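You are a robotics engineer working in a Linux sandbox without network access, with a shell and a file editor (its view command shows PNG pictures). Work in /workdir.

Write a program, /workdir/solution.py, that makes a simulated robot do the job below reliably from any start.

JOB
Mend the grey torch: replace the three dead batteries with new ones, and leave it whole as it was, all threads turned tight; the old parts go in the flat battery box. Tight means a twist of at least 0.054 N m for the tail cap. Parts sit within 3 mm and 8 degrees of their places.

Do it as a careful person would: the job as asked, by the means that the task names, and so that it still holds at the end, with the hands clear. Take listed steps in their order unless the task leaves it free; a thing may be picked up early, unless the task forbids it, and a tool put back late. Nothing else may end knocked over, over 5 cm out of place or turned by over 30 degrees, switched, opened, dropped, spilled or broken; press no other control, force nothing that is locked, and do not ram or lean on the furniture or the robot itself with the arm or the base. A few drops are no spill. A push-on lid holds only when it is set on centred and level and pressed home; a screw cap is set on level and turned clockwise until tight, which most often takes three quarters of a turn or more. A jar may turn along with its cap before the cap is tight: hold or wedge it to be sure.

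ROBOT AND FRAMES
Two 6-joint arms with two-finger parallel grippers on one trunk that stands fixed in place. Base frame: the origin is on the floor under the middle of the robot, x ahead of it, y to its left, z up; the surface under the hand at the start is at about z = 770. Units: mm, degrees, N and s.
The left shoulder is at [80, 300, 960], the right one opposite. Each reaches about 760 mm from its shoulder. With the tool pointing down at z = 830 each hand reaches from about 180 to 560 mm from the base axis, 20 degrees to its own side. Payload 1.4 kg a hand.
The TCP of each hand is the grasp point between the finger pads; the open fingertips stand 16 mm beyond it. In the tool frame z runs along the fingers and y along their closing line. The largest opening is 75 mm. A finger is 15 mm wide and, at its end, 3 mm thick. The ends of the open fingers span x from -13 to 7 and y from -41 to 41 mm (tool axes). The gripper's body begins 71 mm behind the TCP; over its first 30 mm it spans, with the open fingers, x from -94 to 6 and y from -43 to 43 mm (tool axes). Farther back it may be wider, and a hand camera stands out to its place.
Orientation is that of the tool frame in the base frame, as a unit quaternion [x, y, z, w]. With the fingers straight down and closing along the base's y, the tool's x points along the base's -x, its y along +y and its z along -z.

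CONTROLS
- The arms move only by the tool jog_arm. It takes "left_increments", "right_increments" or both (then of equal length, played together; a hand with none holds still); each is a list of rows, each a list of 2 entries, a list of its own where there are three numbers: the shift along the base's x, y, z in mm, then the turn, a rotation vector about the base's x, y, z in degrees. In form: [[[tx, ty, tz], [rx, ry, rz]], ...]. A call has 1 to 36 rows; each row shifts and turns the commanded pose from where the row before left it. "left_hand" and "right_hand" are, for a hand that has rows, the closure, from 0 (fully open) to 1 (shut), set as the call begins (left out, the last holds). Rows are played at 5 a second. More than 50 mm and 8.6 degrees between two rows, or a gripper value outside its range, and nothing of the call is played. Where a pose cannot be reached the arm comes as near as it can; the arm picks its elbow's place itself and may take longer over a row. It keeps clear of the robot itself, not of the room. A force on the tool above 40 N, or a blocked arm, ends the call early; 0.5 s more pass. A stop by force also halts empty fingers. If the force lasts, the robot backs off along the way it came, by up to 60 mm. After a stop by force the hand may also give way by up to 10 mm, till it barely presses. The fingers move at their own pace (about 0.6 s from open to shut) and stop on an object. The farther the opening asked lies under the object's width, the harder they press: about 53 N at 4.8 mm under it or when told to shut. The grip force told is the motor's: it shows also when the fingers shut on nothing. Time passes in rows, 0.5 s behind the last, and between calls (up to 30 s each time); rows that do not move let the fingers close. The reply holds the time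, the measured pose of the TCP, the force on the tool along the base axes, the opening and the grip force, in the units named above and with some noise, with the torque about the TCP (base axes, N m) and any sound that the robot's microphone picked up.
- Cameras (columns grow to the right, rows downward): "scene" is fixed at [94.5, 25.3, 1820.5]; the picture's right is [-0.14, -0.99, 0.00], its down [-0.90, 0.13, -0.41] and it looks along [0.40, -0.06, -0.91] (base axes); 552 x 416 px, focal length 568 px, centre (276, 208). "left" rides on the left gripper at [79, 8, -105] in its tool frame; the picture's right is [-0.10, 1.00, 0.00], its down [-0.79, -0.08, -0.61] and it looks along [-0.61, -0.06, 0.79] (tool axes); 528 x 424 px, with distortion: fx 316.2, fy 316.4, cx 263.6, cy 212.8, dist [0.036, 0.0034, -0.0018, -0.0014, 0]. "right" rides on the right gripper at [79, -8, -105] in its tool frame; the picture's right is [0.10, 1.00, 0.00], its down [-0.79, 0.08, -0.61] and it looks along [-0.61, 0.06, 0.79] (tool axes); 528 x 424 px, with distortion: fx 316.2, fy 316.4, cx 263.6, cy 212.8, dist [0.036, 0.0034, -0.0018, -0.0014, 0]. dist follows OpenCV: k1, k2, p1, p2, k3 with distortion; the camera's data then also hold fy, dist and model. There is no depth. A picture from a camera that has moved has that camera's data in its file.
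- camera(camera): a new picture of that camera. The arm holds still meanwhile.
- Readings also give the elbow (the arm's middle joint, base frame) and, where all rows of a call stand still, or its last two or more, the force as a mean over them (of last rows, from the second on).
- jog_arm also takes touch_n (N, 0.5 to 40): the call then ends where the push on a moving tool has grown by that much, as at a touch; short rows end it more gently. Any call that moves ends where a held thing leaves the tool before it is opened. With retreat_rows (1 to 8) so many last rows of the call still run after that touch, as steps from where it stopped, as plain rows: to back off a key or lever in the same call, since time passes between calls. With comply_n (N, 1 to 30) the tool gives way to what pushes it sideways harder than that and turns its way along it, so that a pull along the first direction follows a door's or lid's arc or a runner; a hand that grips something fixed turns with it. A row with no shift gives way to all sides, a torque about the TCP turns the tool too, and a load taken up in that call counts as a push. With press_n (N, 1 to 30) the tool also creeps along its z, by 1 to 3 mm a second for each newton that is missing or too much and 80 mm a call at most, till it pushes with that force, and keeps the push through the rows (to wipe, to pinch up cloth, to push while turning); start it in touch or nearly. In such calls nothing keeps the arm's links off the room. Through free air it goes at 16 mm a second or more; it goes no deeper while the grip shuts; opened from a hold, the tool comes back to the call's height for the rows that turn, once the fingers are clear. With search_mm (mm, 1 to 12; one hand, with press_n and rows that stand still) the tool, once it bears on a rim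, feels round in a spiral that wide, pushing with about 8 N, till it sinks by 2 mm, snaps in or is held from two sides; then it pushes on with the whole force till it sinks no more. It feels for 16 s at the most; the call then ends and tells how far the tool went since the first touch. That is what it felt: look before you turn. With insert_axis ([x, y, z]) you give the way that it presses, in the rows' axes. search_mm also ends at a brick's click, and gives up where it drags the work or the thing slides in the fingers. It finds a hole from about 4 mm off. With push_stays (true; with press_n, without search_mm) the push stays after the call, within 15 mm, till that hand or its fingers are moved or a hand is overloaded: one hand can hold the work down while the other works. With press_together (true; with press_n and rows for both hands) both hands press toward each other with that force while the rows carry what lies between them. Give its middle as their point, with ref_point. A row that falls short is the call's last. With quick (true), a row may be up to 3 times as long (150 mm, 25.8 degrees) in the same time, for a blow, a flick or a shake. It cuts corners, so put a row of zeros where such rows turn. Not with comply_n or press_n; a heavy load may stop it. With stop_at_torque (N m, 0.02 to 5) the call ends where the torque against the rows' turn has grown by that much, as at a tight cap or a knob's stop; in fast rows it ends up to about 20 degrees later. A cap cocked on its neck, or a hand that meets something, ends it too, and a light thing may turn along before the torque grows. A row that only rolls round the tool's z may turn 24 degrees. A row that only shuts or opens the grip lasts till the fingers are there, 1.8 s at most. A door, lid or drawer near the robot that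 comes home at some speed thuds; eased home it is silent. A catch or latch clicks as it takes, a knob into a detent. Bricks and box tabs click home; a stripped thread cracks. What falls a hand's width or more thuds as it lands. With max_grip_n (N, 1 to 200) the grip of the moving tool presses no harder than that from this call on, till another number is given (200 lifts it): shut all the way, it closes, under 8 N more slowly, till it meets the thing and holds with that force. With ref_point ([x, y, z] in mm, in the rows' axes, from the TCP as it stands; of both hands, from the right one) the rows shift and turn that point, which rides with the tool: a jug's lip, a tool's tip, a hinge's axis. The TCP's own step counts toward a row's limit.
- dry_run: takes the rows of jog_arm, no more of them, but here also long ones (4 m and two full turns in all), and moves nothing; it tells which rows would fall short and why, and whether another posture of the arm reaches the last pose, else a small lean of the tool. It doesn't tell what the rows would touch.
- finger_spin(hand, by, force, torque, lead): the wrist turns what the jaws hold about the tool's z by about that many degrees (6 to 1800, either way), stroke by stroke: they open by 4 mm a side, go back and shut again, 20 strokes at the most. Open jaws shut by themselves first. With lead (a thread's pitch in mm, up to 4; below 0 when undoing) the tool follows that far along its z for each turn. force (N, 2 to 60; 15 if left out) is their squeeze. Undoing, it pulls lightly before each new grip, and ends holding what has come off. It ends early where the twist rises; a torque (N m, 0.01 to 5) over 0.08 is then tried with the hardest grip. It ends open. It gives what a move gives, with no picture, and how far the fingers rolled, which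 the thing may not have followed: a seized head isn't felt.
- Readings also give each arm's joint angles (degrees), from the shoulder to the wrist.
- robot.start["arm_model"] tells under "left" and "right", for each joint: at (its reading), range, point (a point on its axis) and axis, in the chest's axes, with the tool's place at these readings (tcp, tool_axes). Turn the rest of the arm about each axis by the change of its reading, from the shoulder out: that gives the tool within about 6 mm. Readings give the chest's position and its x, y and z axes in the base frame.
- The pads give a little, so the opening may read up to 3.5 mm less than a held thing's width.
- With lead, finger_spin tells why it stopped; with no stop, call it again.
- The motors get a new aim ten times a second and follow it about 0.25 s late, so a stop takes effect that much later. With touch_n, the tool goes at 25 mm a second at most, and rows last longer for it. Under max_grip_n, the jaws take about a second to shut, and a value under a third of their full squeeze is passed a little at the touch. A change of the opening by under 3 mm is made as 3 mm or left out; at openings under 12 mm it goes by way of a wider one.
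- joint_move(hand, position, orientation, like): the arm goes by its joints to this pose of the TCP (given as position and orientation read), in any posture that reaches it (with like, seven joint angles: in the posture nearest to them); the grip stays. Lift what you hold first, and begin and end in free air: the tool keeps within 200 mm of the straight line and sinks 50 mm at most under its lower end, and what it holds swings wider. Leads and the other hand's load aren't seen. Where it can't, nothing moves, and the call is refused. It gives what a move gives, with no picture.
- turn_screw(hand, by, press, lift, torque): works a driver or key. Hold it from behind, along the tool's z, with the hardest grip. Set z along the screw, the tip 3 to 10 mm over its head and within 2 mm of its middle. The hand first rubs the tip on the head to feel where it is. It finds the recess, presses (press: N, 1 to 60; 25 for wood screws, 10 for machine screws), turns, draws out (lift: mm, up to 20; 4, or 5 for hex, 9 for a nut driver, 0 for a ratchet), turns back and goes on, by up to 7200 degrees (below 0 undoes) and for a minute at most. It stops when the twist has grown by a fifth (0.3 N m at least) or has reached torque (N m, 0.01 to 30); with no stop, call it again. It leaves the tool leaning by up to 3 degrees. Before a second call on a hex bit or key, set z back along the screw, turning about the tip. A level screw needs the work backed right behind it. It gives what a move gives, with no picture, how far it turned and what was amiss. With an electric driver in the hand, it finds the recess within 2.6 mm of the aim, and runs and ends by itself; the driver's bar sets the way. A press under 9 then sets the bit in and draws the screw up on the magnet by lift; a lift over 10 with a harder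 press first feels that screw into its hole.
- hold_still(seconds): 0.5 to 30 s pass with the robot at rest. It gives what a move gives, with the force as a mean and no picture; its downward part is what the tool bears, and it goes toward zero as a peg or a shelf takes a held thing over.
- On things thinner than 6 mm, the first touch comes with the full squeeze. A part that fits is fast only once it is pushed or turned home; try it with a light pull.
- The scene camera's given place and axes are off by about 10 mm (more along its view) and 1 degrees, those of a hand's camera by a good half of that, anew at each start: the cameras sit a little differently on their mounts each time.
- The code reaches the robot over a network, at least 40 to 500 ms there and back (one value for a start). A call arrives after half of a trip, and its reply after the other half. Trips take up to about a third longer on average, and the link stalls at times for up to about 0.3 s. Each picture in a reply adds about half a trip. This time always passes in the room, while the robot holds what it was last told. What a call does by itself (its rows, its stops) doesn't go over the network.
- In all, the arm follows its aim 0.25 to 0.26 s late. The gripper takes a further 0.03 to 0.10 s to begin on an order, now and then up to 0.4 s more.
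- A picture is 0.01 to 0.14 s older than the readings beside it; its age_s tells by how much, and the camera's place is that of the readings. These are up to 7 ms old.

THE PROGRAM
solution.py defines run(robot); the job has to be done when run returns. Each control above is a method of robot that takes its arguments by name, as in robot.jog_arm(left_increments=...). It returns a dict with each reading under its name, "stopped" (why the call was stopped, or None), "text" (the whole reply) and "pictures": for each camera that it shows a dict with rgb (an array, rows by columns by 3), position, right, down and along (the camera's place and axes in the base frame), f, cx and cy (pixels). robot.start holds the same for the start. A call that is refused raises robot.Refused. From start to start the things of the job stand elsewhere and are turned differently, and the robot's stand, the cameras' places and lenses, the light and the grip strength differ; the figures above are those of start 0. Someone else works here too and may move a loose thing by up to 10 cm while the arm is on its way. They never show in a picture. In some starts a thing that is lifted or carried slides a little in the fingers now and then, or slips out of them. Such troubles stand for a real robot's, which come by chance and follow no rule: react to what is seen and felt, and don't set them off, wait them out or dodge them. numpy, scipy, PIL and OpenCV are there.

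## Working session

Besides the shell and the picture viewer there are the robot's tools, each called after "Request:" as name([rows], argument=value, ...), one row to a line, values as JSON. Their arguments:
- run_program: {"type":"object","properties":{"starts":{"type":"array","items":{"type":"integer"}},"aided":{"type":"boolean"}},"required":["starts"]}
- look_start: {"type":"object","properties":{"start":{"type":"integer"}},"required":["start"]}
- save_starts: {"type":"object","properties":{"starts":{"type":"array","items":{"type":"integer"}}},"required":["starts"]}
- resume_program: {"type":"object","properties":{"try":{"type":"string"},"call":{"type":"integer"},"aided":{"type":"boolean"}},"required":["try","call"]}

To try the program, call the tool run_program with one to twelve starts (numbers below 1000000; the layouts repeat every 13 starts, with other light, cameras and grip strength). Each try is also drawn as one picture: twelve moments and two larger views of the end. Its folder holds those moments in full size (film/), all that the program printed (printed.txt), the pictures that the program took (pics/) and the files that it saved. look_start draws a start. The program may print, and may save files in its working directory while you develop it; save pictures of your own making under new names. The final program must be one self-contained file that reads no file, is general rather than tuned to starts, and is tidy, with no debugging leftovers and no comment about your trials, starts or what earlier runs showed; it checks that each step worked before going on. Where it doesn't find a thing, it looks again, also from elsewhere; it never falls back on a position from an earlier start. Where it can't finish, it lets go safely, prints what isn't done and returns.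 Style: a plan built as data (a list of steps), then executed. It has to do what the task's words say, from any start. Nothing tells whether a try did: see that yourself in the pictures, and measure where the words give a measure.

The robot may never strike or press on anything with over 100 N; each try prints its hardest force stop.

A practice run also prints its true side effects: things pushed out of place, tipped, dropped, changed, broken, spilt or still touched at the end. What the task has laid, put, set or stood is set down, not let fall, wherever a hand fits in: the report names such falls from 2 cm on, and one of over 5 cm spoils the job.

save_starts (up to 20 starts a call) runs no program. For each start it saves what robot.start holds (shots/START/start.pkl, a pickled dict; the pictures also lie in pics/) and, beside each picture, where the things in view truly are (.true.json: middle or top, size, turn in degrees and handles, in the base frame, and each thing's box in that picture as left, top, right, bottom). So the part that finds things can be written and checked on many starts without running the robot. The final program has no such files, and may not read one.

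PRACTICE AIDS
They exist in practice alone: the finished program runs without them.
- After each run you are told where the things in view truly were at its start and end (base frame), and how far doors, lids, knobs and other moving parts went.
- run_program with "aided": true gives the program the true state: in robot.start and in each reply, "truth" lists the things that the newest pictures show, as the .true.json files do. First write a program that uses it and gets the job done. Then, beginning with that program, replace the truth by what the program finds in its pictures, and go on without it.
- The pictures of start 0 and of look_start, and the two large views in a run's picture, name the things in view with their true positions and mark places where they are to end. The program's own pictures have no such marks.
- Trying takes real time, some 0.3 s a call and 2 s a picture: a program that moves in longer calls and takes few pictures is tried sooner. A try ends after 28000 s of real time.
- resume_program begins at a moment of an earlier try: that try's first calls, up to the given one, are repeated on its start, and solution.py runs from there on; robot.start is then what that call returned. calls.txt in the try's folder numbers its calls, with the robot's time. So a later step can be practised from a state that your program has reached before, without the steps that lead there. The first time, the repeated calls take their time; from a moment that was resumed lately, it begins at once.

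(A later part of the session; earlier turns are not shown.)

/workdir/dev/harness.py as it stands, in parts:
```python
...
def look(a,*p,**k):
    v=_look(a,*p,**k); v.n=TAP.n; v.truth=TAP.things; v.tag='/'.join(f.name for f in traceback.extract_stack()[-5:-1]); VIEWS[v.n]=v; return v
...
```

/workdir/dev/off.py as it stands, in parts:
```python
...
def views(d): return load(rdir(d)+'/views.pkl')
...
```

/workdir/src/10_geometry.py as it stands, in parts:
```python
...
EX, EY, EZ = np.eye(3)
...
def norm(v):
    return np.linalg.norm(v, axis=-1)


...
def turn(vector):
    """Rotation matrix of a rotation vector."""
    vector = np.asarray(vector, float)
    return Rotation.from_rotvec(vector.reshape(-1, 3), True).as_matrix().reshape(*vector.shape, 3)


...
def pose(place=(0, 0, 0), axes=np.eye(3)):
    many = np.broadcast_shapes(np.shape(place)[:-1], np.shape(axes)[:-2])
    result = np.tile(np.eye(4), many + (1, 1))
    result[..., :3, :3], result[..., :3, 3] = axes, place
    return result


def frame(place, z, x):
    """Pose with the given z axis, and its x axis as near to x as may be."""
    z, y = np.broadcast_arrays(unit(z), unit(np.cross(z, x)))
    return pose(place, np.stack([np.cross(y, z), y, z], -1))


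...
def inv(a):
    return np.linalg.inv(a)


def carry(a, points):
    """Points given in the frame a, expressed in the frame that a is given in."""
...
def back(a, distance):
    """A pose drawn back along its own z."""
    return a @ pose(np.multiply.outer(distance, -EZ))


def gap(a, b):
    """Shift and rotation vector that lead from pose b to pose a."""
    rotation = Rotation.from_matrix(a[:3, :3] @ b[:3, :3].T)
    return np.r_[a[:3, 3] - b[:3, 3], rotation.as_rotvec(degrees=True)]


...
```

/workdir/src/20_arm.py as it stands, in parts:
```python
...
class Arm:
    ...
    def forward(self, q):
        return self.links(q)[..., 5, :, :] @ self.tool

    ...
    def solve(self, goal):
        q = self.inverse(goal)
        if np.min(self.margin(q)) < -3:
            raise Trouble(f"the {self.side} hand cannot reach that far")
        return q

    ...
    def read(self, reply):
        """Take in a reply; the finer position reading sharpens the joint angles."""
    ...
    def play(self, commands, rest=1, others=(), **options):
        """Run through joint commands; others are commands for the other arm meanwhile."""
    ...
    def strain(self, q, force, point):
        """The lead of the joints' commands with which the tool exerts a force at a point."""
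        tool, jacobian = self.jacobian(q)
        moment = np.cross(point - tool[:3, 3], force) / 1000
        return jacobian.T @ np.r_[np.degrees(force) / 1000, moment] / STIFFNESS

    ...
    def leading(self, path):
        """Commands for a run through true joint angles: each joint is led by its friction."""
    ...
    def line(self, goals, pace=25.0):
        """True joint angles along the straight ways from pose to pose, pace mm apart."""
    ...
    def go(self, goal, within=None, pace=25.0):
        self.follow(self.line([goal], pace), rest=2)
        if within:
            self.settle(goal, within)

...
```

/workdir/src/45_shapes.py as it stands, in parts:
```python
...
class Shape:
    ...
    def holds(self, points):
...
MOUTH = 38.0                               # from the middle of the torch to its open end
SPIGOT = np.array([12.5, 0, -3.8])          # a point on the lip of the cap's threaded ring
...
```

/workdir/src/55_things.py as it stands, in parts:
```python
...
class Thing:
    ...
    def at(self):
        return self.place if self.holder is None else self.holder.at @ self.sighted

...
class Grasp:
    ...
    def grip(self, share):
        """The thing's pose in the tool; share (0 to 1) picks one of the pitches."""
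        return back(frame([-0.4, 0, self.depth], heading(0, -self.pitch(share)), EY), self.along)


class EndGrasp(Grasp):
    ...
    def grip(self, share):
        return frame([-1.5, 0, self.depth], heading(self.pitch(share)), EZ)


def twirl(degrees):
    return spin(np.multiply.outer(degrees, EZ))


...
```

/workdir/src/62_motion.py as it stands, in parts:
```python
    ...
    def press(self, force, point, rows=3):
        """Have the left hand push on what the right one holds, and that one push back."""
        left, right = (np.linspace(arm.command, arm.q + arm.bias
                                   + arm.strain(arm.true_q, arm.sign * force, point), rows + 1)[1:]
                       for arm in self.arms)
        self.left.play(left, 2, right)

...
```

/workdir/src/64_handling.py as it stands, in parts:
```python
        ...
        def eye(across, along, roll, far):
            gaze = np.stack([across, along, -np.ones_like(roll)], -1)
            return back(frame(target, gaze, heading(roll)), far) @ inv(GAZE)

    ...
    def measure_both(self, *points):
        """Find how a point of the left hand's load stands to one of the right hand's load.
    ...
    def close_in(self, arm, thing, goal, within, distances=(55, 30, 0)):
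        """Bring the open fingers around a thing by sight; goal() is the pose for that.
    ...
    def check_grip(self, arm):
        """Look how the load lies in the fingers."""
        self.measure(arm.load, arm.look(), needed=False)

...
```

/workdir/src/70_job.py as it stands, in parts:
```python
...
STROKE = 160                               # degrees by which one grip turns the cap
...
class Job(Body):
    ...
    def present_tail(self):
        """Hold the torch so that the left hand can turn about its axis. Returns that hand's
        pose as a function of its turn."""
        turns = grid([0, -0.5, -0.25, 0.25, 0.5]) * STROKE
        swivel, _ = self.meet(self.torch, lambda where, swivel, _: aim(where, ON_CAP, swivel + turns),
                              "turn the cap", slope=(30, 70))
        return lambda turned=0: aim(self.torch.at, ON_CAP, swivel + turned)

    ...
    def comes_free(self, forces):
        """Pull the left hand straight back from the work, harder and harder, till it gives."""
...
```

```bash
cd /workdir && cat src/70_job.py; cat dev/harness.py
```

```text
# ---------------------------------------------------------------- the steps of the job

STROKE = 160                               # degrees by which one grip turns the cap
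ON_CAP = back(BY_CAP.grip(0), MOUTH)       # the torch's pose in the hand that turns its cap
WORK_SIDE = heading(0, 25)                 # where the slot in work faces, in the right tool
TIPPING = -44                              # degrees by which the torch is tilted to empty it
# By how much the carrier stands out of the torch when it can be gripped, and when it is clear.
HALF_OUT, CLEAR = 31, 58
# The way of a new cell into its seat: it dips its plus end in, slides up to the contact and
# levels onto the spring.
SEATING = [pose([out, 0, along], turn(-dip * EY)) for out, along, dip
           in ((22, -2.5, 14), (8, -2.5, 14), (8, 3, 14), (2, 3, 0))]
# The way of a part into the torch's mouth, as offset, height and tilt: one edge dips in first
# and finds the wall, and then the part is set straight under a light push.
ENTERING = [(2.5, 16, 18), (2.5, 6, 18), (2.5, -3, 18), (-2, -6, 18), (-1, -10, 0)]


def standing_out(torch, distance):
    """The pose of a carrier that stands out of the torch's mouth."""
    return back(torch, CARRIER_END - MOUTH - distance)


def off_slot(carrier, tool):
    """A cost for coming at the carrier other than straight at a slot."""
    return (wrap(azimuth(-(inv(carrier) @ tool)[:, :3, 2]), 120) / 10) ** 2


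class Job(Body):
    """The right hand holds the work, and the left one works on it."""

    def __init__(self, robot):
        super().__init__(robot)
        left, right = self.arms
        self.torch = Thing("torch", TORCH_SHAPE, olive, right, BY_BARREL)
        self.cap = Thing("tail cap", CAP_SHAPE, olive, left, BY_CAP)
        self.paints = ["red"] * 3              # of the cells in the carrier's slots
        self.carrier = Thing("carrier", carrier_shape(self.paints), bright_red, left, BY_WAIST)
        self.dead = [Thing("dead cell", DEAD_SHAPE, bright_red, right, ASLANT) for _ in SLOTS]
        self.fresh = [Thing("new cell", RACKED_SHAPE, white, left, BY_MIDDLE) for _ in SLOTS]
        self.seats = [twirl(slot) @ pose(SEAT * EX) for slot in SLOTS]
        self.torch_place = None

    def take_stock(self):
        self.map_room()
        views = self.scan(self.right, [420, -60]) + self.scan(self.left, [380, 220])
        self.room.find_stand(views)
        if not self.spot(self.torch, views):
            raise Trouble("the torch is not in sight")
        fits = [fit_shape(FILLED_HOLE, pose(hole), [3, 3, 1.5, 0, 0, 0], views[3:])
                for hole in carry(self.room.stand, grid([-45, 0, 45], [-18, 18], [6]))]
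        print("  cells", [(w[:3, 3].round(), round(float(s), 2)) for w, s in fits])  #D
        fits = sorted(fits, key=lambda fit: -fit[1])[:3]
        for cell, (where, _) in zip(self.fresh, sorted(fits, key=lambda fit: fit[0][1, 3])):
            cell.place = where
        self.things = [self.torch, *self.fresh]

    def take_torch(self):
        self.pick(self.left, self.torch, BY_TAIL)
        self.torch_place = self.torch.place
        self.hand_over(self.torch, BY_BARREL)

    def present_tail(self):
        """Hold the torch so that the left hand can turn about its axis. Returns that hand's
        pose as a function of its turn."""
        turns = grid([0, -0.5, -0.25, 0.25, 0.5]) * STROKE
        swivel, _ = self.meet(self.torch, lambda where, swivel, _: aim(where, ON_CAP, swivel + turns),
                              "turn the cap", slope=(30, 70))
        return lambda turned=0: aim(self.torch.at, ON_CAP, swivel + turned)

    def roll(self, hand_pose, start, end):
        turns = np.linspace(start, end, int(abs(end - start) / 7) + 2)[1:]
        self.left.follow(self.left.solve(hand_pose(turns)), 2)

    def comes_free(self, forces):
        """Pull the left hand straight back from the work, harder and harder, till it gives."""
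        def distance():
            return carry(inv(left.at), work.at[:3, 3])[2]

        left, work, commands = self.left, self.right.load, [arm.command for arm in self.arms]
        before = distance()
        for force in forces:
            self.press(-force * left.at[:3, 2], carry(left.at, TIP * EZ))
            print("  pull", TAP.n, force, round(distance() - before, 1), left.width)  #D
            if distance() - before > 7 + force / 2:
                self.relax()
                left.go(back(left.at, 25), pace=8)
                return True
        left.play(commands[:1], 2, commands[1:])
        return False

    def unscrew_cap(self):
        left, hand_pose = self.left, self.present_tail()
        left.jaws(BY_CAP.opening)
        self.close_in(left, self.torch, lambda: hand_pose(-STROKE / 2), 0.8, (55, 20))
        for _ in range(14):
            self.grip(left, self.cap, BY_CAP)
            self.roll(hand_pose, -STROKE / 2, STROKE / 2)
            if self.comes_free([5]):
                break
            left.jaws(BY_CAP.opening)
            self.roll(hand_pose, STROKE / 2, -STROKE / 2)
            self.measure(self.torch, left.look())
            left.settle(hand_pose(-STROKE / 2), 1)
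        else:
            raise Trouble("the tail cap does not come off")
        self.torch.shape, self.torch.spills = BODY_SHAPE, True
        self.cap.place = left.at @ BY_CAP.grip(0)
        self.cap.pass_to(left)
        self.things.append(self.cap)
        left.go(back(left.at, 30), pace=8)

    def park_cap(self):
        self.put_down(self.left, lambda where: -where[:, 1, 3] / 200)

    def take_out_carrier(self):
        """Let the carrier slide half out, against the left hand's shut fingers, and take it."""
        def waist(where, swivel, out):
            return aim(standing_out(where, out), BY_WAIST.grip(0), swivel)

        left, torch, carrier = self.left, self.torch, self.carrier
        self.hold(self.right, torch, BY_BARREL)
        swivel, _ = self.meet(
            torch, lambda where, swivel, _: [waist(where, swivel, out) for out in (CLEAR, HALF_OUT)],
            "take out the carrier", slope=(3, 6), tilts=(0, TIPPING))
        left.jaws(BY_WAIST.opening)
        self.close_in(left, torch, lambda: waist(torch.at, swivel, CLEAR), 1)
        left.jaws(6)
        self.tilt_together(torch.at, TIPPING)
        left.jaws(BY_WAIST.opening)
        self.measure(torch, left.look())
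        left.go(waist(torch.at, swivel, HALF_OUT), 1, pace=6)
        left.look()  #D
        self.grip(left, carrier, BY_WAIST)
        carrier.place, carrier.phases = left.at @ BY_WAIST.grip(0), range(0, 120, 20)
        carrier.pass_to(left)
        self.things.append(carrier)
        left.go(waist(torch.at, swivel, CLEAR + 15), pace=4)
        torch.spills = False
        self.check_grip(left)

    # -- the cells

    def present_slot(self, paint):
        """Hold the carrier by its ends, with a slot that has such a cell to the work side."""
        def askew(grip):
            return np.array([angle((grip @ self.seats[slot])[..., :3, 0], WORK_SIDE)
                             for slot in slots])

        def cost(where, tool):
            return (askew(inv(tool) @ where).min(0) / 15) ** 2

        slots = [slot for slot, each in enumerate(self.paints) if each == paint]
        for _ in range(4):
            self.hold(self.right, self.carrier, BY_ENDS, cost)
            print("  askew", askew(self.carrier.grip))  #D
            if askew(self.carrier.grip).min() < 30:
                return slots[askew(self.carrier.grip).argmin()]
            self.hold(self.left, self.carrier, BY_WAIST, off_slot)
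        raise Trouble("the carrier does not turn the right way")

    def note_slot(self, slot, paint):
        self.paints[slot] = paint
        self.carrier.shape = carrier_shape(self.paints)

    def slot_down(self, slot):
        """A cost for holding the carrier so that a loose cell would roll out of a slot."""
        def cost(where, _):
            up, aside, _ = (where @ self.seats[slot])[:, 2, :3].T
            return 10 * np.maximum(0.2 + 0.55 * np.abs(aside) - up, 0)

        return cost

    def push(self, force):
        """Press the left fingertips straight ahead, against the work."""
        self.press(force * self.left.at[:3, 2], carry(self.left.at, TIP * EZ))

    def pull_cell(self, cell):
        def poses(where, _, share):
            return [where @ seat @ inv(facing(FROM_SLOT.grip(share)))]

        left, carrier, slot = self.left, self.carrier, self.present_slot("red")
        seat = self.seats[slot]
        choice = self.meet(carrier, poses, "pull a cell", self.slot_down(slot))
        left.jaws(FROM_SLOT.opening + 12)
        view = self.close_in(left, carrier, lambda: back(poses(carrier.at, *choice)[0], 9), 1, (45, 0))
        if plus_end(carrier.at @ seat, view) < 0:
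            self.seats[slot] = seat @ END_OVER_END
        left.jaws(FROM_SLOT.opening)
        left.go(poses(carrier.at, *choice)[0], 1, pace=3)
        self.right.look()  #D
        self.push(4)
        self.grip(left, cell, FROM_SLOT)
        self.right.look()  #D
        grip = inv(left.at) @ carrier.at @ self.seats[slot]
        if not self.comes_free((7, 10, 13, 16, 20, 25)):
            raise Trouble("a dead cell sticks in the carrier")
        cell.place = left.at @ grip
        cell.pass_to(left)
        self.note_slot(slot, None)
        self.things.append(cell)
        self.check_grip(left)
        self.put_down(left)

    def fetch_cell(self, cell):
        self.pick(self.left, cell, BY_TOP)
        cell.shape = FRESH_SHAPE
        self.put_down(self.left)

    def stands_proud(self, slot, expected):
        """By how much each end of a new cell stands out of its seat; infinite if it is not seen."""
        view = self.right.look()
        self.measure(self.carrier, view)
        seat = self.carrier.at @ self.seats[slot]
        where, strength = fit_shape(FRESH_SHAPE, seat @ pose([expected, 0, 1]),
                                    [3, 0.5, 1.5, 0.5, 6, 0], [view], seat)
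        print("  proud", TAP.n, carry(inv(seat) @ where, [-20 * EZ, 20 * EZ]).ravel(), strength)  #D
        ends = carry(inv(seat) @ where, [-20 * EZ, 20 * EZ])[:, 0]
        return ends if strength > FOUND / 2 else np.full(2, np.inf)

    def seat_cell(self, cell):
        def poses(where, *_):
            return [where @ self.seats[slot] @ stage @ inv(facing(cell.grip)) for stage in SEATING]

        left, carrier, slot = self.left, self.carrier, self.present_slot(None)
        self.hold(left, cell, BY_MIDDLE)
        self.check_grip(left)
        self.meet(carrier, poses, "put in a cell", self.slot_down(slot))
        self.close_in(left, carrier, lambda: poses(carrier.at)[0], 2, (35, 0))
        self.measure_both(np.zeros(3), self.seats[slot][:3, 3])
        stages = poses(carrier.at)
        for tool, within in zip(stages, (1.5, 1, 1.5, None)):
            left.go(tool, within, pace=3)
        self.push(8)
        self.relax()
        if self.stands_proud(slot, 5).max() > 8:
            left.go(stages[0], pace=5)
            raise Trouble("a new cell does not go into its slot")
        cell.pass_to(None)
        left.jaws(FROM_SLOT.opening)
        self.press_home(slot, cell)
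        self.things.remove(cell)
        self.note_slot(slot, "white")

    def press_home(self, slot, cell):
        """Press a cell into its seat with shut fingers, again and again at its higher end."""
        left, along = self.left, -4
        for force in 14, 20, 26:
            left.go(back(left.at, 14), pace=5)
            left.jaws(4)
            seat = self.carrier.at @ self.seats[slot]
            goal = frame(carry(seat, [TIP + 7, 0, along]), -seat[:3, 0], left.at[:3, 0])
            left.go(back(goal, 6), 1.2, pace=5)
            left.go(goal, 2, pace=3)
            for share in 0.5, 1:
                self.push(share * force)
            self.relax()
            left.go(back(left.at, 25), pace=8)
            proud = self.stands_proud(slot, 0)
            if proud.max() < 1.8:
                return
            along = 10 * np.sign(proud[1] - proud[0]) if np.isfinite(proud[0]) else 0
        raise Lost(cell)

    # -- putting the torch together

    def enter_mouth(self, front, swivel, depth):
        """The left hand's poses that bring its load depth deep into the torch, and those that
        lead there. front is the height on the load's axis of the face that goes in first."""
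        def poses(where, swivel=swivel, _=None):
            grip = self.left.load.grip @ pose(front * EZ)
            mouth = aim(back(where, -MOUTH), grip, swivel) @ grip
            side = twirl(azimuth(grip[2, :3] + 0.2 * grip[0, :3]))
            return [mouth @ side @ pose([-aside, 0, height], turn(dip * EY)) @ inv(grip @ side)
                    for aside, height, dip in ENTERING + [(0, -depth, 0)]]

        return poses

    def sunk(self, front):
        """How deep the front face of the left hand's load is in the torch."""
        print("  sunk", TAP.n, gap(inv(back(self.torch.at, -MOUTH)) @ self.left.load.at @ pose(front * EZ), np.eye(4))[:3], angle(self.torch.at[:3, 2], self.left.load.at[:3, 2]))  #D
        return MOUTH - carry(inv(self.torch.at) @ self.left.load.at, front * EZ)[2]

    def insert_carrier(self):
        left, torch, carrier = self.left, self.torch, self.carrier
        self.hold(left, carrier, BY_WAIST, off_slot)
        self.check_grip(left)
        self.hold(self.right, torch, BY_BARREL)
        swivel, _ = self.meet(torch, self.enter_mouth(-CARRIER_END, 0, 20), "put in the carrier",
                              slope=(35, 60))
        poses = self.enter_mouth(-CARRIER_END, swivel, 20)
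        self.close_in(left, torch, lambda: poses(torch.at)[0], 2, (40, 0))
        self.measure_both(-CARRIER_END * EZ, MOUTH * EZ)
        stages = poses(torch.at)
        left.go(stages[1], 0.8, pace=3)
        left.follow(left.line(stages[2:], 2), 2)
        self.right.look()  #D
        if self.sunk(-CARRIER_END) < 11:
            left.go(stages[0], pace=5)
            raise Trouble("the carrier does not go into the torch")
        carrier.pass_to(None)
        self.things.remove(carrier)
        torch.spills = True
        left.jaws(BY_WAIST.opening)
        left.go(back(left.at, 45), pace=10)
        self.right.look(), left.look()  #D


# ---- development harness
import pickle,time,os,traceback
np.set_printoptions(precision=2,suppress=True,linewidth=200)
class Tap:
    def __init__(s,robot,n=0): s.rb=robot; s.start=robot.start; s.n=n; s.log=[]; s.things=robot.start.get('truth',[]); s.truth={t['name']:t for t in s.things}; s.t=0
    def __getattr__(s,name):
        def f(**kw):
            r=getattr(s.rb,name)(**kw); s.n+=1; s.t=r.get('time',s.t)
            if r.get('truth'): s.things=r['truth']; s.truth.update({t['name']:t for t in s.things})
            extra=[l for l in r['text'].split('\n') if not l.startswith(('time','left_','right_','chest','taken','left joints allow','right joints allow'))]
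            if r['stopped'] or extra: print('  !',s.n,name,r['stopped'],[e[:150] for e in extra])
            s.log.append((s.n,name,kw,{k:v for k,v in r.items() if k not in('pictures','truth')})); return r
        return f
    def tr(s,*names):
        for t in s.things:
            if t['name'] in names: print('    T',t['name'],t.get('centre',t.get('top')),'yaw',t.get('yaw'),'tilt',t.get('tilt'),t.get('foot_top_z',''),t.get('now',''))
def _vget(v): return {k:x for k,x in v.__dict__.items() if k not in('colour','tone','grey','free')}|{'_free':np.packbits(v.free>0)}
def _vset(v,d):
    if isinstance(d.get('hands'),dict): d['hands']=list(d['hands'].values())
    v.loads=[]; v.__dict__.update(d); v.tone=np.log(cv2.GaussianBlur(v.rgb.astype(np.float32),(0,0),.7)+8); v.free=np.unpackbits(v.__dict__.pop('_free')).reshape(v.rgb.shape[:2])
View.__getstate__,View.__setstate__=_vget,_vset
import types,copyreg
class Pk(pickle.Pickler):
    def persistent_id(s,o):
        if isinstance(o,Tap): return 'TAP'
        if isinstance(o,(Grasp,Shape)):
            for k,x in list(globals().items()):
                if x is o and k.isupper(): return k
        if isinstance(o,(type,types.FunctionType)) and globals().get(o.__name__) is o and o.__module__==Tap.__module__: return o.__name__
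class Up(pickle.Unpickler):
    def persistent_load(s,p): return globals().get(p)
def dump(o,f):
    with open(f,'wb') as h: Pk(h).dump(o)
def load(f): return Up(open(f,'rb')).load()
VIEWS={}; _look=Arm.look
def look(a,*p,**k):
    v=_look(a,*p,**k); v.n=TAP.n; v.truth=TAP.things; v.tag='/'.join(f.name for f in traceback.extract_stack()[-5:-1]); VIEWS[v.n]=v; return v
Arm.look=look
_fit=fit_shape
def fit_shape(shape,guess,spread,views,about=None):
    r=_fit(shape,guess,spread,views,about)
    views[-1].__dict__.setdefault('fits',[]).append((shape,guess,*r)); return r
def explain(s,lay_out,v,width,touched):
    c,ms=lay_out(*np.array([v],float).T); print('    cost',np.round(c,2),np.round(v,1))
    for m in ms:
        q={a:a.inverse(t) for a,t in m.items()}
        print('     ',[(a.side,x[0].round(),a.margin(x)[0].round()) for a,x in q.items()],'room',s.clearance(q,width,touched).round(1))
def mark(tag=''):
    sv=JOB.survey; dump(JOB,f'state_{TAP.n}.pkl'); print(f'== mark {TAP.n} t={TAP.t:.0f} {tag}')
def refresh(J):
    C=globals().get('Job',Body); fresh=C.__new__(C); J.__class__=C
    class R0: start=pickle.load(open('/workdir/shots/1/start.pkl','rb'))
    fresh.__init__(R0)
    for o,f in zip([J]+J.arms,[fresh]+fresh.arms):
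        o.__dict__.pop('band',0)
        for k,x in f.__dict__.items(): o.__dict__.setdefault(k,x)
    for k,x in J.__dict__.items():
        for t in (x if isinstance(x,list) else [x]):
            if isinstance(t,Thing):
                if hasattr(t,'taker'): t.taker=getattr(J,t.taker.side)
                t.__dict__.setdefault('sighted',t.grip)
                for kk,xx in fresh.cap.__dict__.items(): t.__dict__.setdefault(kk,xx)
    for a in J.arms: a.twists[:,:3,:3]=np.cross(np.eye(3),a.axes[:,None]); a.twists[:,:3,3]=np.cross(a.pivots,a.axes)
    J.left.other,J.right.other=J.right,J.left; return J
def dev(robot,main,resume):
    global TAP,JOB
    TAP=Tap(robot,resume[1] if resume else 0); import sys; out=sys.stdout; sys.stdout=open('log.txt','w',buffering=1)
    if resume: JOB=refresh(load(f'/workdir/runs/{resume[0]}/state_{resume[1]}.pkl'))
    else: JOB=globals().get('Job',Body)(TAP)
    try: main(JOB)
    except Exception: print(traceback.format_exc()); print(traceback.format_exc()[-200:],file=out)
    finally: mark('end'); dump(VIEWS,'views.pkl'); dump(TAP.log,'log.pkl'); sys.stdout=out
def show(a,tag=''): print(tag,'#',TAP.n,a.side,a.at[:3,3],'q',a.q.round(1),'F',a.force,'M',a.moment,'w',a.width)
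```

```bash
cd /workdir && ./lg | cut -c1-200; ls runs | tail; cat mk.py; cat dev/t27.py
```

```text
 measure 297 r tail cap [ 1.8 1.3 -2.6 -0.1 -0.1 0. ] 0.23
 measure 297 r torch [ 0.7 -0.8 0.5 -1.2 -0.8 0.2] 0.57
 measure 297 l tail cap [-0.9 -1.4 2.4 0.6 -0.4 0.7] 0.59
 measure 297 l torch [-1.6 1.8 -1.6 -3.4 -1.6 -0.1] 0.42
 both [ 9.6 -3.6 6.8] [12.4 -4.8 5.5] [ 5. -6.4 5.9] [ 5.3 -6.4 7. ]
 measure 305 r tail cap [-2.7 1.2 -0.3 1.1 -0.9 1.4] 0.44
 measure 305 r torch [ 1.2 -1.1 2.1 3.4 1.6 0.1] 0.63
 measure 305 l tail cap [ 2.2 -1.3 0.5 -1.6 1.3 -2. ] 0.59
 measure 305 l torch [-2.4 1.6 -1.3 -3.2 -1.4 -0.2] 0.52
 both [ 0.5 -0.8 8.9] [ 6.3 3.5 10. ] [ 0.5 -1. 7.7] [-0.5 1.5 11.1]
flush 307 [ 7. -1.1 -1. 0.5 16.1 0.1] F [ 1. -0. 5.] [-2.2 -1.2 54.3]
hover 315 [10.5 0.1 2.3 0. 15.7 0.2] F [-2. 1. -2.] 
 unsettled 316 [ 0.99 -0.91 -1.46 0.62 -0.33 0.33]
touch 316 [11.1 0.3 0.6 0.2 15.3 0.2] F [2. 0. 3.] 
slide0 317 [10.6 1.7 -4.2 1.6 14.9 0.2] F [-0. 1. 3.] 
slide1 318 [11.6 1.3 -4.5 1.6 14.6 0.2] F [-0. 1. 4.] 
slide2 319 [12.9 1.2 -4.7 1.5 14.3 0.2] F [-2. 0. 4.] 
slide3 320 [13.5 1.2 -4.8 1.5 14.2 0.1] F [-2. 1. 4.] [ 2. 0.8 49.9]
dip12 323 [14.3 1.5 -6.4 -0.1 11.9 -0.1] F [ 1. -2. 5.] 
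dip8 324 [14.7 0.1 -7.4 -0.3 8.2 -0. ] F [ 2. -3. 5.] 
dip4 325 [14.5 -0.3 -7.9 -0.2 5.7 -0. ] F [ 3. -2. 7.] 
dip0 326 [15.7 -0.4 -7.4 -0.3 0.5 0.1] F [ 4. -3. 6.] 
flat 327 [15. -0. -7.3 -0.3 0.7 0.1] F [0. 0. 6.] [ 0.5 0.3 46.8]
relaxed 329 [14. 1.5 -4.8 -0.6 0.9 0.3] F [-1. -1. 0.] 
hover 337 [11.1 -0.3 2.3 0.7 15. -0.2] F [ 1. 1. -1.] 
 unsettled 338 [-1.27 -2.79 -0.17 -1.01 0.84 -0.76]
touch 338 [ 7.2 -1.8 0. -0.1 17.5 -0.3] F [-1. -0. 1.] 
slide0 339 [ 6. -0.2 -4.7 1.1 17.3 -0.2] F [0. 2. 3.] 
slide1 340 [ 7.5 -0. -5.8 1.4 16.7 -0.3] F [-2. 1. 4.] 
slide2 341 [ 8.8 -0.2 -5.7 1.4 16.5 -0.3] F [-2. -0. 3.] 
slide3 342 [ 9.3 -0.2 -5.5 1.4 16.4 -0.3] F [-2. -0. 3.] [-1.4 0.1 49.2]
dip12 345 [10.8 -0.5 -7.3 -0.4 11.9 -0.1] F [ 2. -3. 7.] 
dip8 346 [10.8 -0.3 -7. -0.1 7.9 0. ] F [ 2. -2. 7.] 
dip4 347 [10.8 0. -6.8 -0.4 4.1 0.3] F [ 3. -2. 7.] 
dip0 348 [10.8 0.2 -6. -0.1 -0.1 0. ] F [ 3. -2. 7.] 
flat 349 [10.2 0.5 -5.6 -0.2 -0. 0.1] F [ 1. -2. 6.] [-4.6 -0.6 48.4]
relaxed 351 [ 8.4 2.6 -3.1 -0.3 0.2 0.2] F [-0. 0. -1.] 
hover 361 [10.6 1.9 2.7 0.8 15.3 -0. ] F [ 1. 0. -1.] 
 unsettled 362 [-1.07 -3.84 0.29 0.24 0.36 -0.45]
touch 362 [ 7.1 0. 0.4 0.5 16.3 0.2] F [ 1. -0. 2.] 
slide0 363 [ 6.7 -0. -4.4 1.7 16. 0.1] F [0. 0. 4.] 
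slide1 364 [ 8.2 -0.1 -5.9 2. 15.6 0.1] F [-1. -0. 5.] 
slide2 365 [ 9.1 -0.2 -6.1 1.9 15.4 0. ] F [-1. -0. 4.] 
slide3 366 [ 9.8 -0.5 -6.2 1.9 15.3 0. ] F [-1. 0. 5.] [-1.6 -0.4 49.2]
dip12 369 [11.1 -0.3 -7.3 0. 12.1 -0. ] F [ 2. -3. 7.] 
dip8 370 [10.8 -0.4 -7. -0.1 8.1 -0.1] F [ 2. -3. 8.] 
dip4 371 [11. -0.2 -6.6 -0.2 4.1 -0. ] F [ 3. -2. 6.] 
dip0 372 [11. 0.4 -5.8 -0.3 0.4 0.2] F [ 3. -1. 8.] 
flat 373 [10.6 0.6 -5.7 -0.3 0.5 0.2] F [ 2. -1. 5.] [-3.8 0.1 48.5]
relaxed 375 [ 9.8 1.4 -4.2 -0.6 0.6 0.3] F [-1. -0. 1.] 
== mark 378 t=700 in
turn 380 [ 1.3 -15.5 -3.2 -0.7 0.5 -59.4] F [ 0. -1. 0.] [-6.8 -5.4 49.6]
turn 383 [ -9.8 -16.1 -3.5 -0.7 -0. -119.1] F [-1. 2. 1.] [-5.1 -5.5 47.9]
 pull 386 4 13.4 28.2
True
end 388 [ -12.3 -14.1 36.5 -4.6 -3.2 -118.7] F [-1. -1. -3.] 
== mark 388 t=719 end
030_start3
031_start3
032_start3
033_start3
034_start3
035_start3
036_start3
037_start3
038_start3
039_start3
#!/usr/bin/env python3
# mk.py [dev/eN.py [try call]] ; no args = final
import sys,glob,re
s=''.join(open(f).read() for f in sorted(glob.glob('/workdir/src/*.py')))
if len(sys.argv)==1: s=''.join(l for l in s.splitlines(True) if not l.rstrip().endswith('#D')).rstrip()+'\n'
else:
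    r=(sys.argv[2],int(sys.argv[3])) if len(sys.argv)>2 else None
    s+=open('/workdir/dev/harness.py').read()+open(sys.argv[1]).read()+f'\ndef run(robot): dev(robot,main,{r})\n'
compile(s,'solution.py','exec'); open('/workdir/solution.py','w').write(s)
exec(open('/workdir/dev/off.py').read())
V=views('last'); ims=[];L=[]
for n,v in list(V.items())[2:]:
    F=getattr(v,'fits',[]); r=v.side=='right'
    ims.append(crop(v,carry(v.tool,[32,0,8]) if r else carry(v.tool,[0,0,30]),150 if r else 130,1.8 if r else 2.1,[Outline(f[0],f[2],v,2).points for f in F])); L.append(n)
sheet(ims,5,labels=L)
```

```bash
cd /workdir && cat dev/off.py && cat > dev/t28.py <<'E'
exec(open('/workdir/dev/off.py').read())
V=views(sys.argv[1] if len(sys.argv)>1 else 'last')
for n,v in V.items():
    T={t['name']:t for t in v.truth}
    if n==list(V)[0]:
        for k in T:
            if any(w in k for w in('torch','cap','carr')): print(T[k])
    P={k:np.array(t.get('centre',t.get('top'))) for k,t in T.items()}
    print(n,[(k,round(float(norm(P[k]-P['torch'])),1),T[k].get('tilt'),T[k].get('yaw')) for k in P if any(w in k for w in('cap','carr')) or k=='torch'])
E
python3 dev/t28.py
```

```text
# offline access to the solution's source
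import glob,pickle,sys,time,os,json
exec(''.join(open(f).read() for f in sorted(glob.glob('/workdir/src/*.py'))))
np.set_printoptions(precision=2,suppress=True,linewidth=200)
def oldviews(d):
    log=pickle.load(open(f'/workdir/runs/{d}/log.pkl','rb')); st=log[0][2]; A={h:Arm(None,st,h) for h in('left','right')}; V=[]
    for n,kw,r in log:
        if 'left_position' in r:
            for a in A.values(): a.read(r)
        if n=='camera' and kw['camera']!='scene': V.append(View(r['pictures'][kw['camera']],A[kw['camera']]))
    return list(A.values()),V
exec(open('/workdir/dev/harness.py').read())
def rdir(d): return sorted(glob.glob('/workdir/runs/'+('*' if d=='last' else d+'*' if len(d)==3 else d)))[-1]
def views(d): return load(rdir(d)+'/views.pkl')
def state(d,n=None):
    d=rdir(d).split('/')[-1]
    fs=sorted(glob.glob(f'/workdir/runs/{d}/state_*.pkl'),key=lambda f:int(f.split('_')[-1][:-4])); return refresh(load(fs[-1] if n is None else f'/workdir/runs/{d}/state_{n}.pkl'))
def sheet(ims,cols=3,out='a',labels=None,gam=.6):
    h=max(i.shape[0] for i in ims); w=max(i.shape[1] for i in ims); W=np.zeros((h*-(-len(ims)//cols),w*min(cols,len(ims)),3),np.uint8)
    for k,i in enumerate(ims):
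        i=np.ascontiguousarray((255*(np.clip(i if i.ndim==3 else np.dstack([i]*3),0,255)/255)**gam).astype(np.uint8))
        if labels is not None: cv2.putText(i,str(labels[k]),(2,12),0,.45,(255,255,0))
        W[h*(k//cols):,w*(k%cols):][:i.shape[0],:i.shape[1]]=i
    cv2.imwrite(f'/workdir/v/{out}.png',W[:,:,::-1])
def crop(v,at=None,size=180,sc=2,pts=(),im=None):
    c=v.project(v.tool[:3,3] if at is None else np.array(at,float)); o=np.round(c-size/2)
    i=cv2.warpAffine(v.rgb if im is None else im,np.array([[sc,0,-o[0]*sc],[0,sc,-o[1]*sc]],float),(int(size*sc),)*2,flags=cv2.INTER_CUBIC)
    for P,col in zip(pts,((0,255,0),(0,255,255),(255,0,255),(255,255,0))*9):
        for p in (v.project(np.reshape(P,(-1,3)))-o)*sc: cv2.circle(i,tuple(int(x) for x in np.round(p)),1,col,-1) if np.size(P)<30 else cv2.circle(i,tuple(int(x) for x in np.round(p)),0,col,-1)
    return i
def plot(*ys,w=500,h=300,x=None,step=None):
    im=np.full((h,w,3),255,np.uint8); lo,hi=min(np.min(y) for y in ys),max(np.max(y) for y in ys)+1e-9
    Y=lambda y:h-8-(np.array(y)-lo)/(hi-lo)*(h-16); step=step or 10**np.round(np.log10((hi-lo)/5))
    for g in np.arange(np.ceil(lo/step),hi/step)*step: cv2.line(im,(0,int(Y(g))),(w,int(Y(g))),(215,)*3); cv2.putText(im,f'{g:.4g}',(0,int(Y(g))),0,.35,(0,0,0))
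    for y,c in zip(ys,((255,0,0),(0,0,255),(0,150,0),(200,0,200),(0,170,170),(0,0,0))*9):
        X=np.arange(len(y)) if x is None else np.array(x); P=np.c_[(X-X.min())/np.ptp(X)*(w-40)+35,Y(y)]; cv2.polylines(im,[(P*16).astype(np.int32)],False,c,1,cv2.LINE_AA,4)
    return im
def cyl(c,ax,r,hs,step=6):
    F=frame(c,ax,[.1,.2,1]); return carry(F,[r*heading(a)+h*EZ for a in range(0,360,step) for h in hs])
def over(shape,T,v,size=140,sc=3.5): return crop(v,T[:3,3],size,sc,[Outline(shape,T,v,2).points])
{'name': 'battery carrier', 'centre': [397.0, 61.0, 864.0], 'size': [24.0, 24.0, 54.0], 'yaw': 152.0, 'tilt': 47, 'foot_top_z': [834.0, 894.0]}
{'name': 'torch', 'centre': [402.0, 50.0, 854.0], 'size': [29.0, 29.0, 80.0], 'yaw': 53.0, 'tilt': 46, 'foot_top_z': [811.0, 896.0]}
{'name': 'tail cap', 'centre': [385.0, 91.0, 894.0], 'size': [29.0, 29.0, 18.0], 'yaw': -124.0, 'tilt': 45, 'foot_top_z': [874.0, 914.0]}
{'name': 'grey torch button', 'centre': [381.0, 95.0, 899.0], 'handles': [[381.0, 96.0, 900.0]], 'moves': 'slides', 'axis': [0.43, -0.55, -0.71], 'now': -0.0, 'shut_open': [0.0, 2.0]}
{'name': 'grey torch carrier third contact spring', 'centre': [396.0, 78.0, 880.0], 'moves': 'slides', 'axis': [-0.35, 0.64, 0.69], 'now': 1.1, 'shut_open': [0.0, 3.0]}
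{'name': 'grey torch zoom head', 'centre': [415.0, 27.0, 828.0], 'handles': [[415.0, 27.0, 828.0]], 'moves': 'slides', 'axis': [0.35, -0.63, -0.69], 'now': 0.1, 'shut_open': [0.0, 14.0]}
{'name': 'torch leaflet', 'centre': [589.0, 196.0, 903.0], 'size': [420.0, 193.0, 265.0], 'yaw': -92.0, 'tilt': 0, 'foot_top_z': [770.0, 1035.0]}
296 [('battery carrier', 15.7, 47, 152.0), ('torch', 0.0, 46, 53.0), ('tail cap', 59.7, 45, -124.0), ('grey torch carrier third contact spring', 38.7, None, None)]
297 [('battery carrier', 15.7, 47, 152.0), ('torch', 0.0, 46, 53.0), ('tail cap', 59.7, 45, -124.0), ('grey torch carrier third contact spring', 38.7, None, None)]
304 [('battery carrier', 16.3, 47, 152.0), ('torch', 0.0, 46, 53.0), ('tail cap', 61.7, 45, -118.0), ('grey torch carrier third contact spring', 38.7, None, None)]
305 [('battery carrier', 16.3, 47, 152.0), ('torch', 0.0, 46, 53.0), ('tail cap', 61.7, 45, -118.0), ('grey torch carrier third contact spring', 38.7, None, None)]
308 [('battery carrier', 16.0, 46, 152.0), ('torch', 0.0, 46, 53.0), ('tail cap', 54.4, 44, -117.0), ('grey torch carrier third contact spring', 38.8, None, None)]
321 [('battery carrier', 11.7, 44, 154.0), ('torch', 0.0, 44, 54.0), ('tail cap', 50.0, 44, -118.0)]
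328 [('battery carrier', 11.0, 43, 143.0), ('torch', 0.0, 44, 55.0), ('tail cap', 46.8, 44, -129.0)]
330 [('battery carrier', 12.7, 43, 143.0), ('torch', 0.0, 44, 55.0), ('tail cap', 48.5, 43, -129.0)]
343 [('battery carrier', 11.4, 41, 140.0), ('torch', 0.0, 42, 56.0), ('tail cap', 49.3, 42, -119.0)]
350 [('battery carrier', 13.3, 42, 140.0), ('torch', 0.0, 43, 55.0), ('tail cap', 48.6, 43, -129.0)]
352 [('battery carrier', 14.0, 43, 141.0), ('torch', 0.0, 43, 55.0), ('tail cap', 49.8, 43, -129.0)]
367 [('battery carrier', 11.0, 41, 141.0), ('torch', 0.0, 41, 56.0), ('tail cap', 49.3, 42, -119.0)]
374 [('battery carrier', 12.7, 42, 140.0), ('torch', 0.0, 42, 55.0), ('tail cap', 48.7, 43, -128.0)]
376 [('battery carrier', 12.7, 42, 140.0), ('torch', 0.0, 42, 55.0), ('tail cap', 48.7, 42, -128.0)]
381 [('battery carrier', 13.4, 41, 132.0), ('torch', 0.0, 42, 56.0), ('tail cap', 50.4, 42, -175.0)]
384 [('battery carrier', 12.1, 41, 126.0), ('torch', 0.0, 42, 56.0), ('tail cap', 48.5, 42, 120.0)]
```

```bash
cd /workdir && for r in 028 034 035 036 037 038; do echo == $r; python3 dev/t28.py $r 2>/dev/null | grep -v '^{' | sed -e "s/('grey torch carrier[^)]*)//g" -e "s/[(',]//g" | tail -12; done
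```

```text
== 028
106 [torch 0.0 51 39.0) tail cap 45.4 51 39.0)]
112 [torch 0.0 51 39.0) tail cap 45.4 51 39.0)]
115 [torch 0.0 51 39.0) tail cap 45.7 51 39.0)]
133 [torch 0.0 51 42.0) tail cap 45.0 51 42.0)]
137 [torch 0.0 51 42.0) tail cap 44.6 51 42.0)]
140 [torch 0.0 51 42.0) tail cap 46.3 51 42.0)]
148 [torch 0.0 53 42.0) tail cap 45.0 52 -150.0)]
158 [torch 0.0 53 42.0) tail cap 46.3 53 16.0)]
172 [torch 0.0 54 41.0) tail cap 46.0 54 -179.0)]
183 [torch 0.0 54 42.0) tail cap 47.0 54 -22.0)]
193 [torch 0.0 58 39.0) tail cap 373.9 2 -172.0)]
205 [torch 0.0 58 39.0) tail cap 378.8 0 -171.0)]
== 034
244 [battery carrier 97.8 55 7.0) torch 0.0 38 -82.0) ]
247 [battery carrier 77.7 58 10.0) torch 0.0 38 -82.0) ]
249 [battery carrier 77.7 58 10.0) torch 0.0 38 -82.0) ]
250 [battery carrier 77.7 58 10.0) torch 0.0 38 -82.0) ]
257 [battery carrier 71.0 57 9.0) torch 0.0 38 -82.0) ]
258 [battery carrier 71.4 57 9.0) torch 0.0 38 -82.0) ]
260 [battery carrier 52.5 43 4.0) torch 0.0 38 -81.0) ]
261 [battery carrier 52.5 43 4.0) torch 0.0 38 -81.0)]
263 [battery carrier 43.0 43 4.0) torch 0.0 38 -81.0)]
264 [battery carrier 43.0 43 4.0) torch 0.0 38 -81.0)]
267 [battery carrier 16.0 39 15.0) torch 0.0 38 -81.0) ]
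268 [battery carrier 16.0 39 15.0) torch 0.0 38 -81.0) ]
== 035
295 [battery carrier 15.7 47 152.0) torch 0.0 46 53.0) tail cap 59.7 45 -124.0) ]
301 [battery carrier 13.7 46 150.0) torch 0.0 46 53.0) tail cap 53.0 45 -124.0)]
303 [battery carrier 13.0 46 150.0) torch 0.0 47 52.0) tail cap 49.2 47 -130.0)]
306 [battery carrier 13.0 46 150.0) torch 0.0 47 52.0) tail cap 49.2 47 -130.0)]
309 [battery carrier 13.0 47 150.0) torch 0.0 47 52.0) tail cap 52.1 47 67.0)]
314 [battery carrier 14.4 47 151.0) torch 0.0 47 52.0) tail cap 114.8 0 5.0)]
327 [battery carrier 13.3 47 138.0) torch 0.0 47 52.0) tail cap 114.0 0 5.0)]
338 [battery carrier 14.4 47 139.0) torch 0.0 47 52.0) tail cap 114.0 0 5.0)]
349 [battery carrier 13.7 47 139.0) torch 0.0 47 53.0) tail cap 114.0 0 5.0)]
359 [battery carrier 14.4 47 139.0) torch 0.0 47 53.0) tail cap 113.4 0 5.0)]
373 [battery carrier 14.4 47 140.0) torch 0.0 47 53.0) tail cap 113.4 0 5.0)]
381 [battery carrier 14.4 47 140.0) torch 0.0 47 53.0) tail cap 113.4 0 5.0)]
== 036
297 [battery carrier 15.7 47 152.0) torch 0.0 46 53.0) tail cap 59.7 45 -124.0) ]
298 [battery carrier 15.7 47 152.0) torch 0.0 46 53.0) tail cap 59.7 45 -124.0) ]
301 [battery carrier 15.7 47 152.0) torch 0.0 46 53.0) tail cap 56.5 46 -128.0) ]
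302 [battery carrier 15.7 47 152.0) torch 0.0 46 53.0) tail cap 56.5 46 -128.0) ]
303 [battery carrier 16.3 47 152.0) torch 0.0 46 53.0) tail cap 57.1 46 -128.0) ]
309 [battery carrier 16.7 47 152.0) torch 0.0 46 53.0) tail cap 53.7 46 -129.0) ]
312 [battery carrier 15.4 47 153.0) torch 0.0 46 53.0) tail cap 51.3 46 -129.0) ]
315 [battery carrier 16.0 47 153.0) torch 0.0 46 53.0) tail cap 52.0 46 -129.0) ]
318 [battery carrier 13.3 46 149.0) torch 0.0 46 53.0) tail cap 48.7 46 -140.0)]
321 [battery carrier 13.3 46 149.0) torch 0.0 46 53.0) tail cap 49.7 46 -161.0)]
324 [battery carrier 13.3 45 144.0) torch 0.0 46 53.0) tail cap 50.7 45 165.0)]
330 [battery carrier 14.1 49 147.0) torch 0.0 49 52.0) tail cap 86.4 45 165.0)]
== 037
297 [battery carrier 15.7 47 152.0) torch 0.0 46 53.0) tail cap 59.7 45 -124.0) ]
300 [battery carrier 15.7 47 152.0) torch 0.0 46 53.0) tail cap 56.5 46 -128.0) ]
301 [battery carrier 15.7 47 152.0) torch 0.0 46 53.0) tail cap 56.5 46 -128.0) ]
305 [battery carrier 14.4 46 153.0) torch 0.0 46 53.0) tail cap 51.4 46 -128.0)]
308 [battery carrier 12.7 46 152.0) torch 0.0 46 53.0) tail cap 49.0 46 -128.0)]
320 [battery carrier 13.7 46 152.0) torch 0.0 46 53.0) tail cap 49.0 46 -128.0)]
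331 [battery carrier 13.0 46 152.0) torch 0.0 46 53.0) tail cap 48.7 46 -127.0)]
342 [battery carrier 13.0 45 152.0) torch 0.0 46 53.0) tail cap 49.0 46 -127.0)]
351 [battery carrier 13.3 45 135.0) torch 0.0 46 53.0) tail cap 49.0 47 -149.0)]
359 [battery carrier 14.4 45 122.0) torch 0.0 46 53.0) tail cap 50.0 48 -169.0)]
367 [battery carrier 13.7 45 88.0) torch 0.0 46 53.0) tail cap 50.7 47 164.0)]
372 [battery carrier 14.4 49 88.0) torch 0.0 49 52.0) tail cap 88.1 48 163.0)]
== 038
298 [battery carrier 16.3 47 152.0) torch 0.0 46 53.0) tail cap 96.6 86 -141.0) ]
```

```bash
cd /workdir
cat >> src/70_job.py <<'E'
    def lean_along(self, path, force, point):
        """Move the left hand while a point in its frame keeps pushing on the work."""
        left = self.left
        left.play([command + left.strain(q, force, carry(left.forward(q), point))
                   for command, q in zip(left.leading(path), path)], 2)

    def start_thread(self, hand_pose):
        """Dip the cap's lip into the mouth, slide it up to the wall, level the cap and turn it,
        all under a push against the carrier's spring. Tells whether the thread then holds."""
        def mouth():
            return frame(carry(torch.at, MOUTH * EZ), torch.at[:3, 2], hand_pose(STROKE / 2)[:3, 0])

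        def tool(place, dip):
            return mouth() @ pose(place, turn(dip * EY)) @ inv(lip)

        left, torch, cap = self.left, self.torch, self.cap
        lip = frame(cap.grip[:3, 3], cap.grip[:3, 2], EX) @ pose(SPIGOT)
        self.close_in(left, torch, lambda: tool([9, 0, 10], 16), 2, (30, 0))
        self.measure_both(SPIGOT * EZ, MOUTH * EZ)
        left.go(tool([9, 0, 5], 16), 1, pace=3)
        left.go(tool([9, 0, 0], 16), pace=3)
        for aside, down, slide, dip in CAPPING:
            force = mouth()[:3, :3] @ [aside, 0, -down]
            self.press(force, (left.at @ lip)[:3, 3], 2)
            place = (inv(mouth()) @ left.at @ lip)[:3, 3]
            self.lean_along(left.line([tool(place + slide * EX, dip)], 1.5), force, lip[:3, 3])
            rep(f"cap {aside} {down} {dip}", inv(mouth()) @ left.at @ lip, mouth())  #D
        for _ in range(4):
            path = left.solve(left.at @ cap.grip @ twirl(np.linspace(0, -STROKE / 4, 8)) @ inv(cap.grip))
            self.lean_along(path[1:], force, cap.grip[:3, 3])
            rep("turn", inv(mouth()) @ left.at @ cap.grip, mouth())  #D
        return not self.comes_free([0, 5])

E
cat > dev/e21.py <<'E'
def rep(tag,rel,M):
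    JOB.right.look(); T={t['name']:np.array(t.get('centre',t.get('top'))) for t in TAP.things}; A={t['name']:t.get('axis') for t in TAP.things}
    try:
        ax=-np.array(A['grey torch zoom head']); F=frame([0,0,0],ax,M[:3,0])[:3,:3]; tl=np.degrees(-np.array(A['grey torch button'])@F)[:2].round()
    except Exception: F=M[:3,:3]; tl=''
    print(tag,TAP.n,gap(rel,np.eye(4)).round(1),'F',(JOB.left.force@M[:3,:3]).round(),'Mz',round(JOB.left.moment@M[:3,2],2),'true',((T['tail cap']-T['torch'])@F).round(1),tl)
def main(j):
    left,right,torch,cap=j.left,j.right,j.torch,j.cap
    torch.grip=torch.sighted=frame([-6.4,0,6],EX,torch.grip[:3,0])
    left.go(back(left.at,30),pace=8)
    hp=j.present_tail(); j.check_grip(left)
    for k in range(2):
        ok=j.start_thread(hp); print('holds',ok)
        if ok: break
E
./mk.py dev/e21.py 035_start3 295
```

```text
(no output)
```

Request:
resume_program(try="035_start3", call=295, aided=true)

```text
start 3: the program ran to its end; ended at 618 s after 21 calls; force stops 0; side effects: torch is still touched; torch/cap is still touched; tc dead does not stay where it was left; tc dead does not stay where it was left; torch carrier does not stay where it was left; tc dead does not stay where it was left; picture: runs/040_start3/film.png
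truly, at the start (base frame, mm): torch middle [316.0, 228.0, 822.0], turned -39.0 degrees; new white battery middle [387.0, 355.0, 798.0], turned 149.0 degrees; new white battery middle [386.0, 310.0, 798.0], turned 149.0 degrees; new white battery middle [386.0, 265.0, 798.0], turned 149.0 degrees; tail cap middle [316.0, 228.0, 867.0], turned -39.0 degrees; flat battery box top [556.0, -125.0, 773.0], turned -77.0 degrees; lower case middle [415.0, -305.0, 796.0], turned -90.0 degrees; battery stand middle [404.0, 310.0, 781.0], turned -91.0 degrees; grey torch button middle [316.0, 228.0, 875.0], slid to -0.0 (shut 0.0, open 2.0); assembly board middle [355.0, -305.0, 779.0], turned -90.0 degrees; upper case middle [305.0, -305.0, 792.0], turned -90.0 degrees; grey torch zoom head middle [316.0, 228.0, 786.0], slid to 0.0 (shut 0.0, open 14.0); dynamo middle [415.0, -170.0, 791.0], turned -90.0 degrees; lamp board middle [415.0, -440.0, 794.0], turned -90.0 degrees; test battery box middle [542.0, -280.0, 791.0], turned -95.0 degrees; untested alkaline battery middle [542.0, -306.0, 779.0], turned 17.0 degrees
truly, at the end (base frame, mm): battery carrier middle [396.0, 80.0, 858.0], turned 152.0 degrees; torch middle [406.0, 70.0, 850.0], turned 59.0 degrees; new white battery middle [387.0, 355.0, 798.0], turned 149.0 degrees; new white battery middle [386.0, 310.0, 798.0], turned 149.0 degrees; new white battery middle [386.0, 265.0, 798.0], turned 149.0 degrees; tail cap middle [370.0, 98.0, 881.0], turned -95.0 degrees; dead battery middle [393.0, 81.0, 852.0], turned -41.0 degrees; dead battery middle [393.0, 75.0, 863.0], turned 139.0 degrees; grey torch button middle [364.0, 100.0, 886.0], slid to -0.0 (shut 0.0, open 2.0); grey torch carrier third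 contact spring middle [388.0, 96.0, 873.0], slid to 1.1 (shut 0.0, open 3.0); grey torch zoom head middle [429.0, 51.0, 830.0], slid to 0.2 (shut 0.0, open 14.0); storage cell middle [405.0, -53.0, 789.0], turned -90.0 degrees; storage cell middle [325.0, -53.0, 789.0], turned -90.0 degrees; small gear middle [415.0, -105.0, 788.0], turned -90.0 degrees; drive gear middle [310.0, -105.0, 792.0], turned -90.0 degrees; torch leaflet middle [589.0, 196.0, 903.0], turned -92.0 degrees
truly, parts that move: grey torch button slides from 0 (shut) to 2 (open) mm: -0 at the start, -0 to -0 on the way, -0 at the end; grey torch zoom head slides from 0 (shut) to 14 (open) mm: 0 at the start, 0 to 0.2 on the way, 0.2 at the end; grey torch carrier third contact spring slides from 0 (shut) to 3 (open) mm: 1.1 at the start, 1.1 to 1.1 on the way, 1.1 at the end
ile "solution.py", line 1899, in start_thread
    for aside, down, slide, dip in CAPPING:
                                   ^^^^^^^
NameError: name 'CAPPING' is not defined. Did you mean: 'TIPPING'?
```

```bash
cd /workdir; ./lg | cut -c1-200
```

```text
 choose turn the cap [401.27 72.13 851.21 140.52 39.75 -14.57 29.88 0.9 ] 2.49
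 choose make way [318.21 157.08 850. -2.58] 1.37
 measure 302 r torch [ 0.4 0.2 -1.4 0.2 -0.3 0.4] 0.63
 measure 303 l tail cap [ 0.3 -0.1 0. 0.4 -0.5 0.6] 0.59
 measure 305 l torch [-1.2 -1.4 0.2 -3.3 -3.1 -0.6] 0.67
 measure 309 l torch [ 1.2 -0. -1.1 -0.1 -0.1 -0.1] 0.7
 measure 311 r tail cap [-1.8 1.4 -2.6 0.6 0.4 0.6] 0.53
 measure 311 r torch [ 0.8 0.4 0.5 0.9 1.4 -0.2] 0.61
 measure 311 l tail cap [-1.1 -3.4 4.4 -2.1 -0.1 -2.4] 0.56
 measure 311 l torch [-0.6 -0.3 -0.5 -0.9 -1.4 0.2] 0.73
 both [ 1.2 -1.2 14. ] [ 4.7 2.8 14.5] [-1.8 1.2 16. ] [-1.1 0.8 15.8]
Traceback (most recent call last):
 File "solution.py", line 1980, in dev
 try: main(JOB)
 ~~~~^^^^^
 File "solution.py", line 1996, in main
 ok=j.start_thread(hp); print('holds',ok)
 File "solution.py", line 1899, in start_thread
 for aside, down, slide, dip in CAPPING:
 ^^^^^^^
NameError: name 'CAPPING' is not defined. Did you mean: 'TIPPING'?

== mark 316 t=618 end
```

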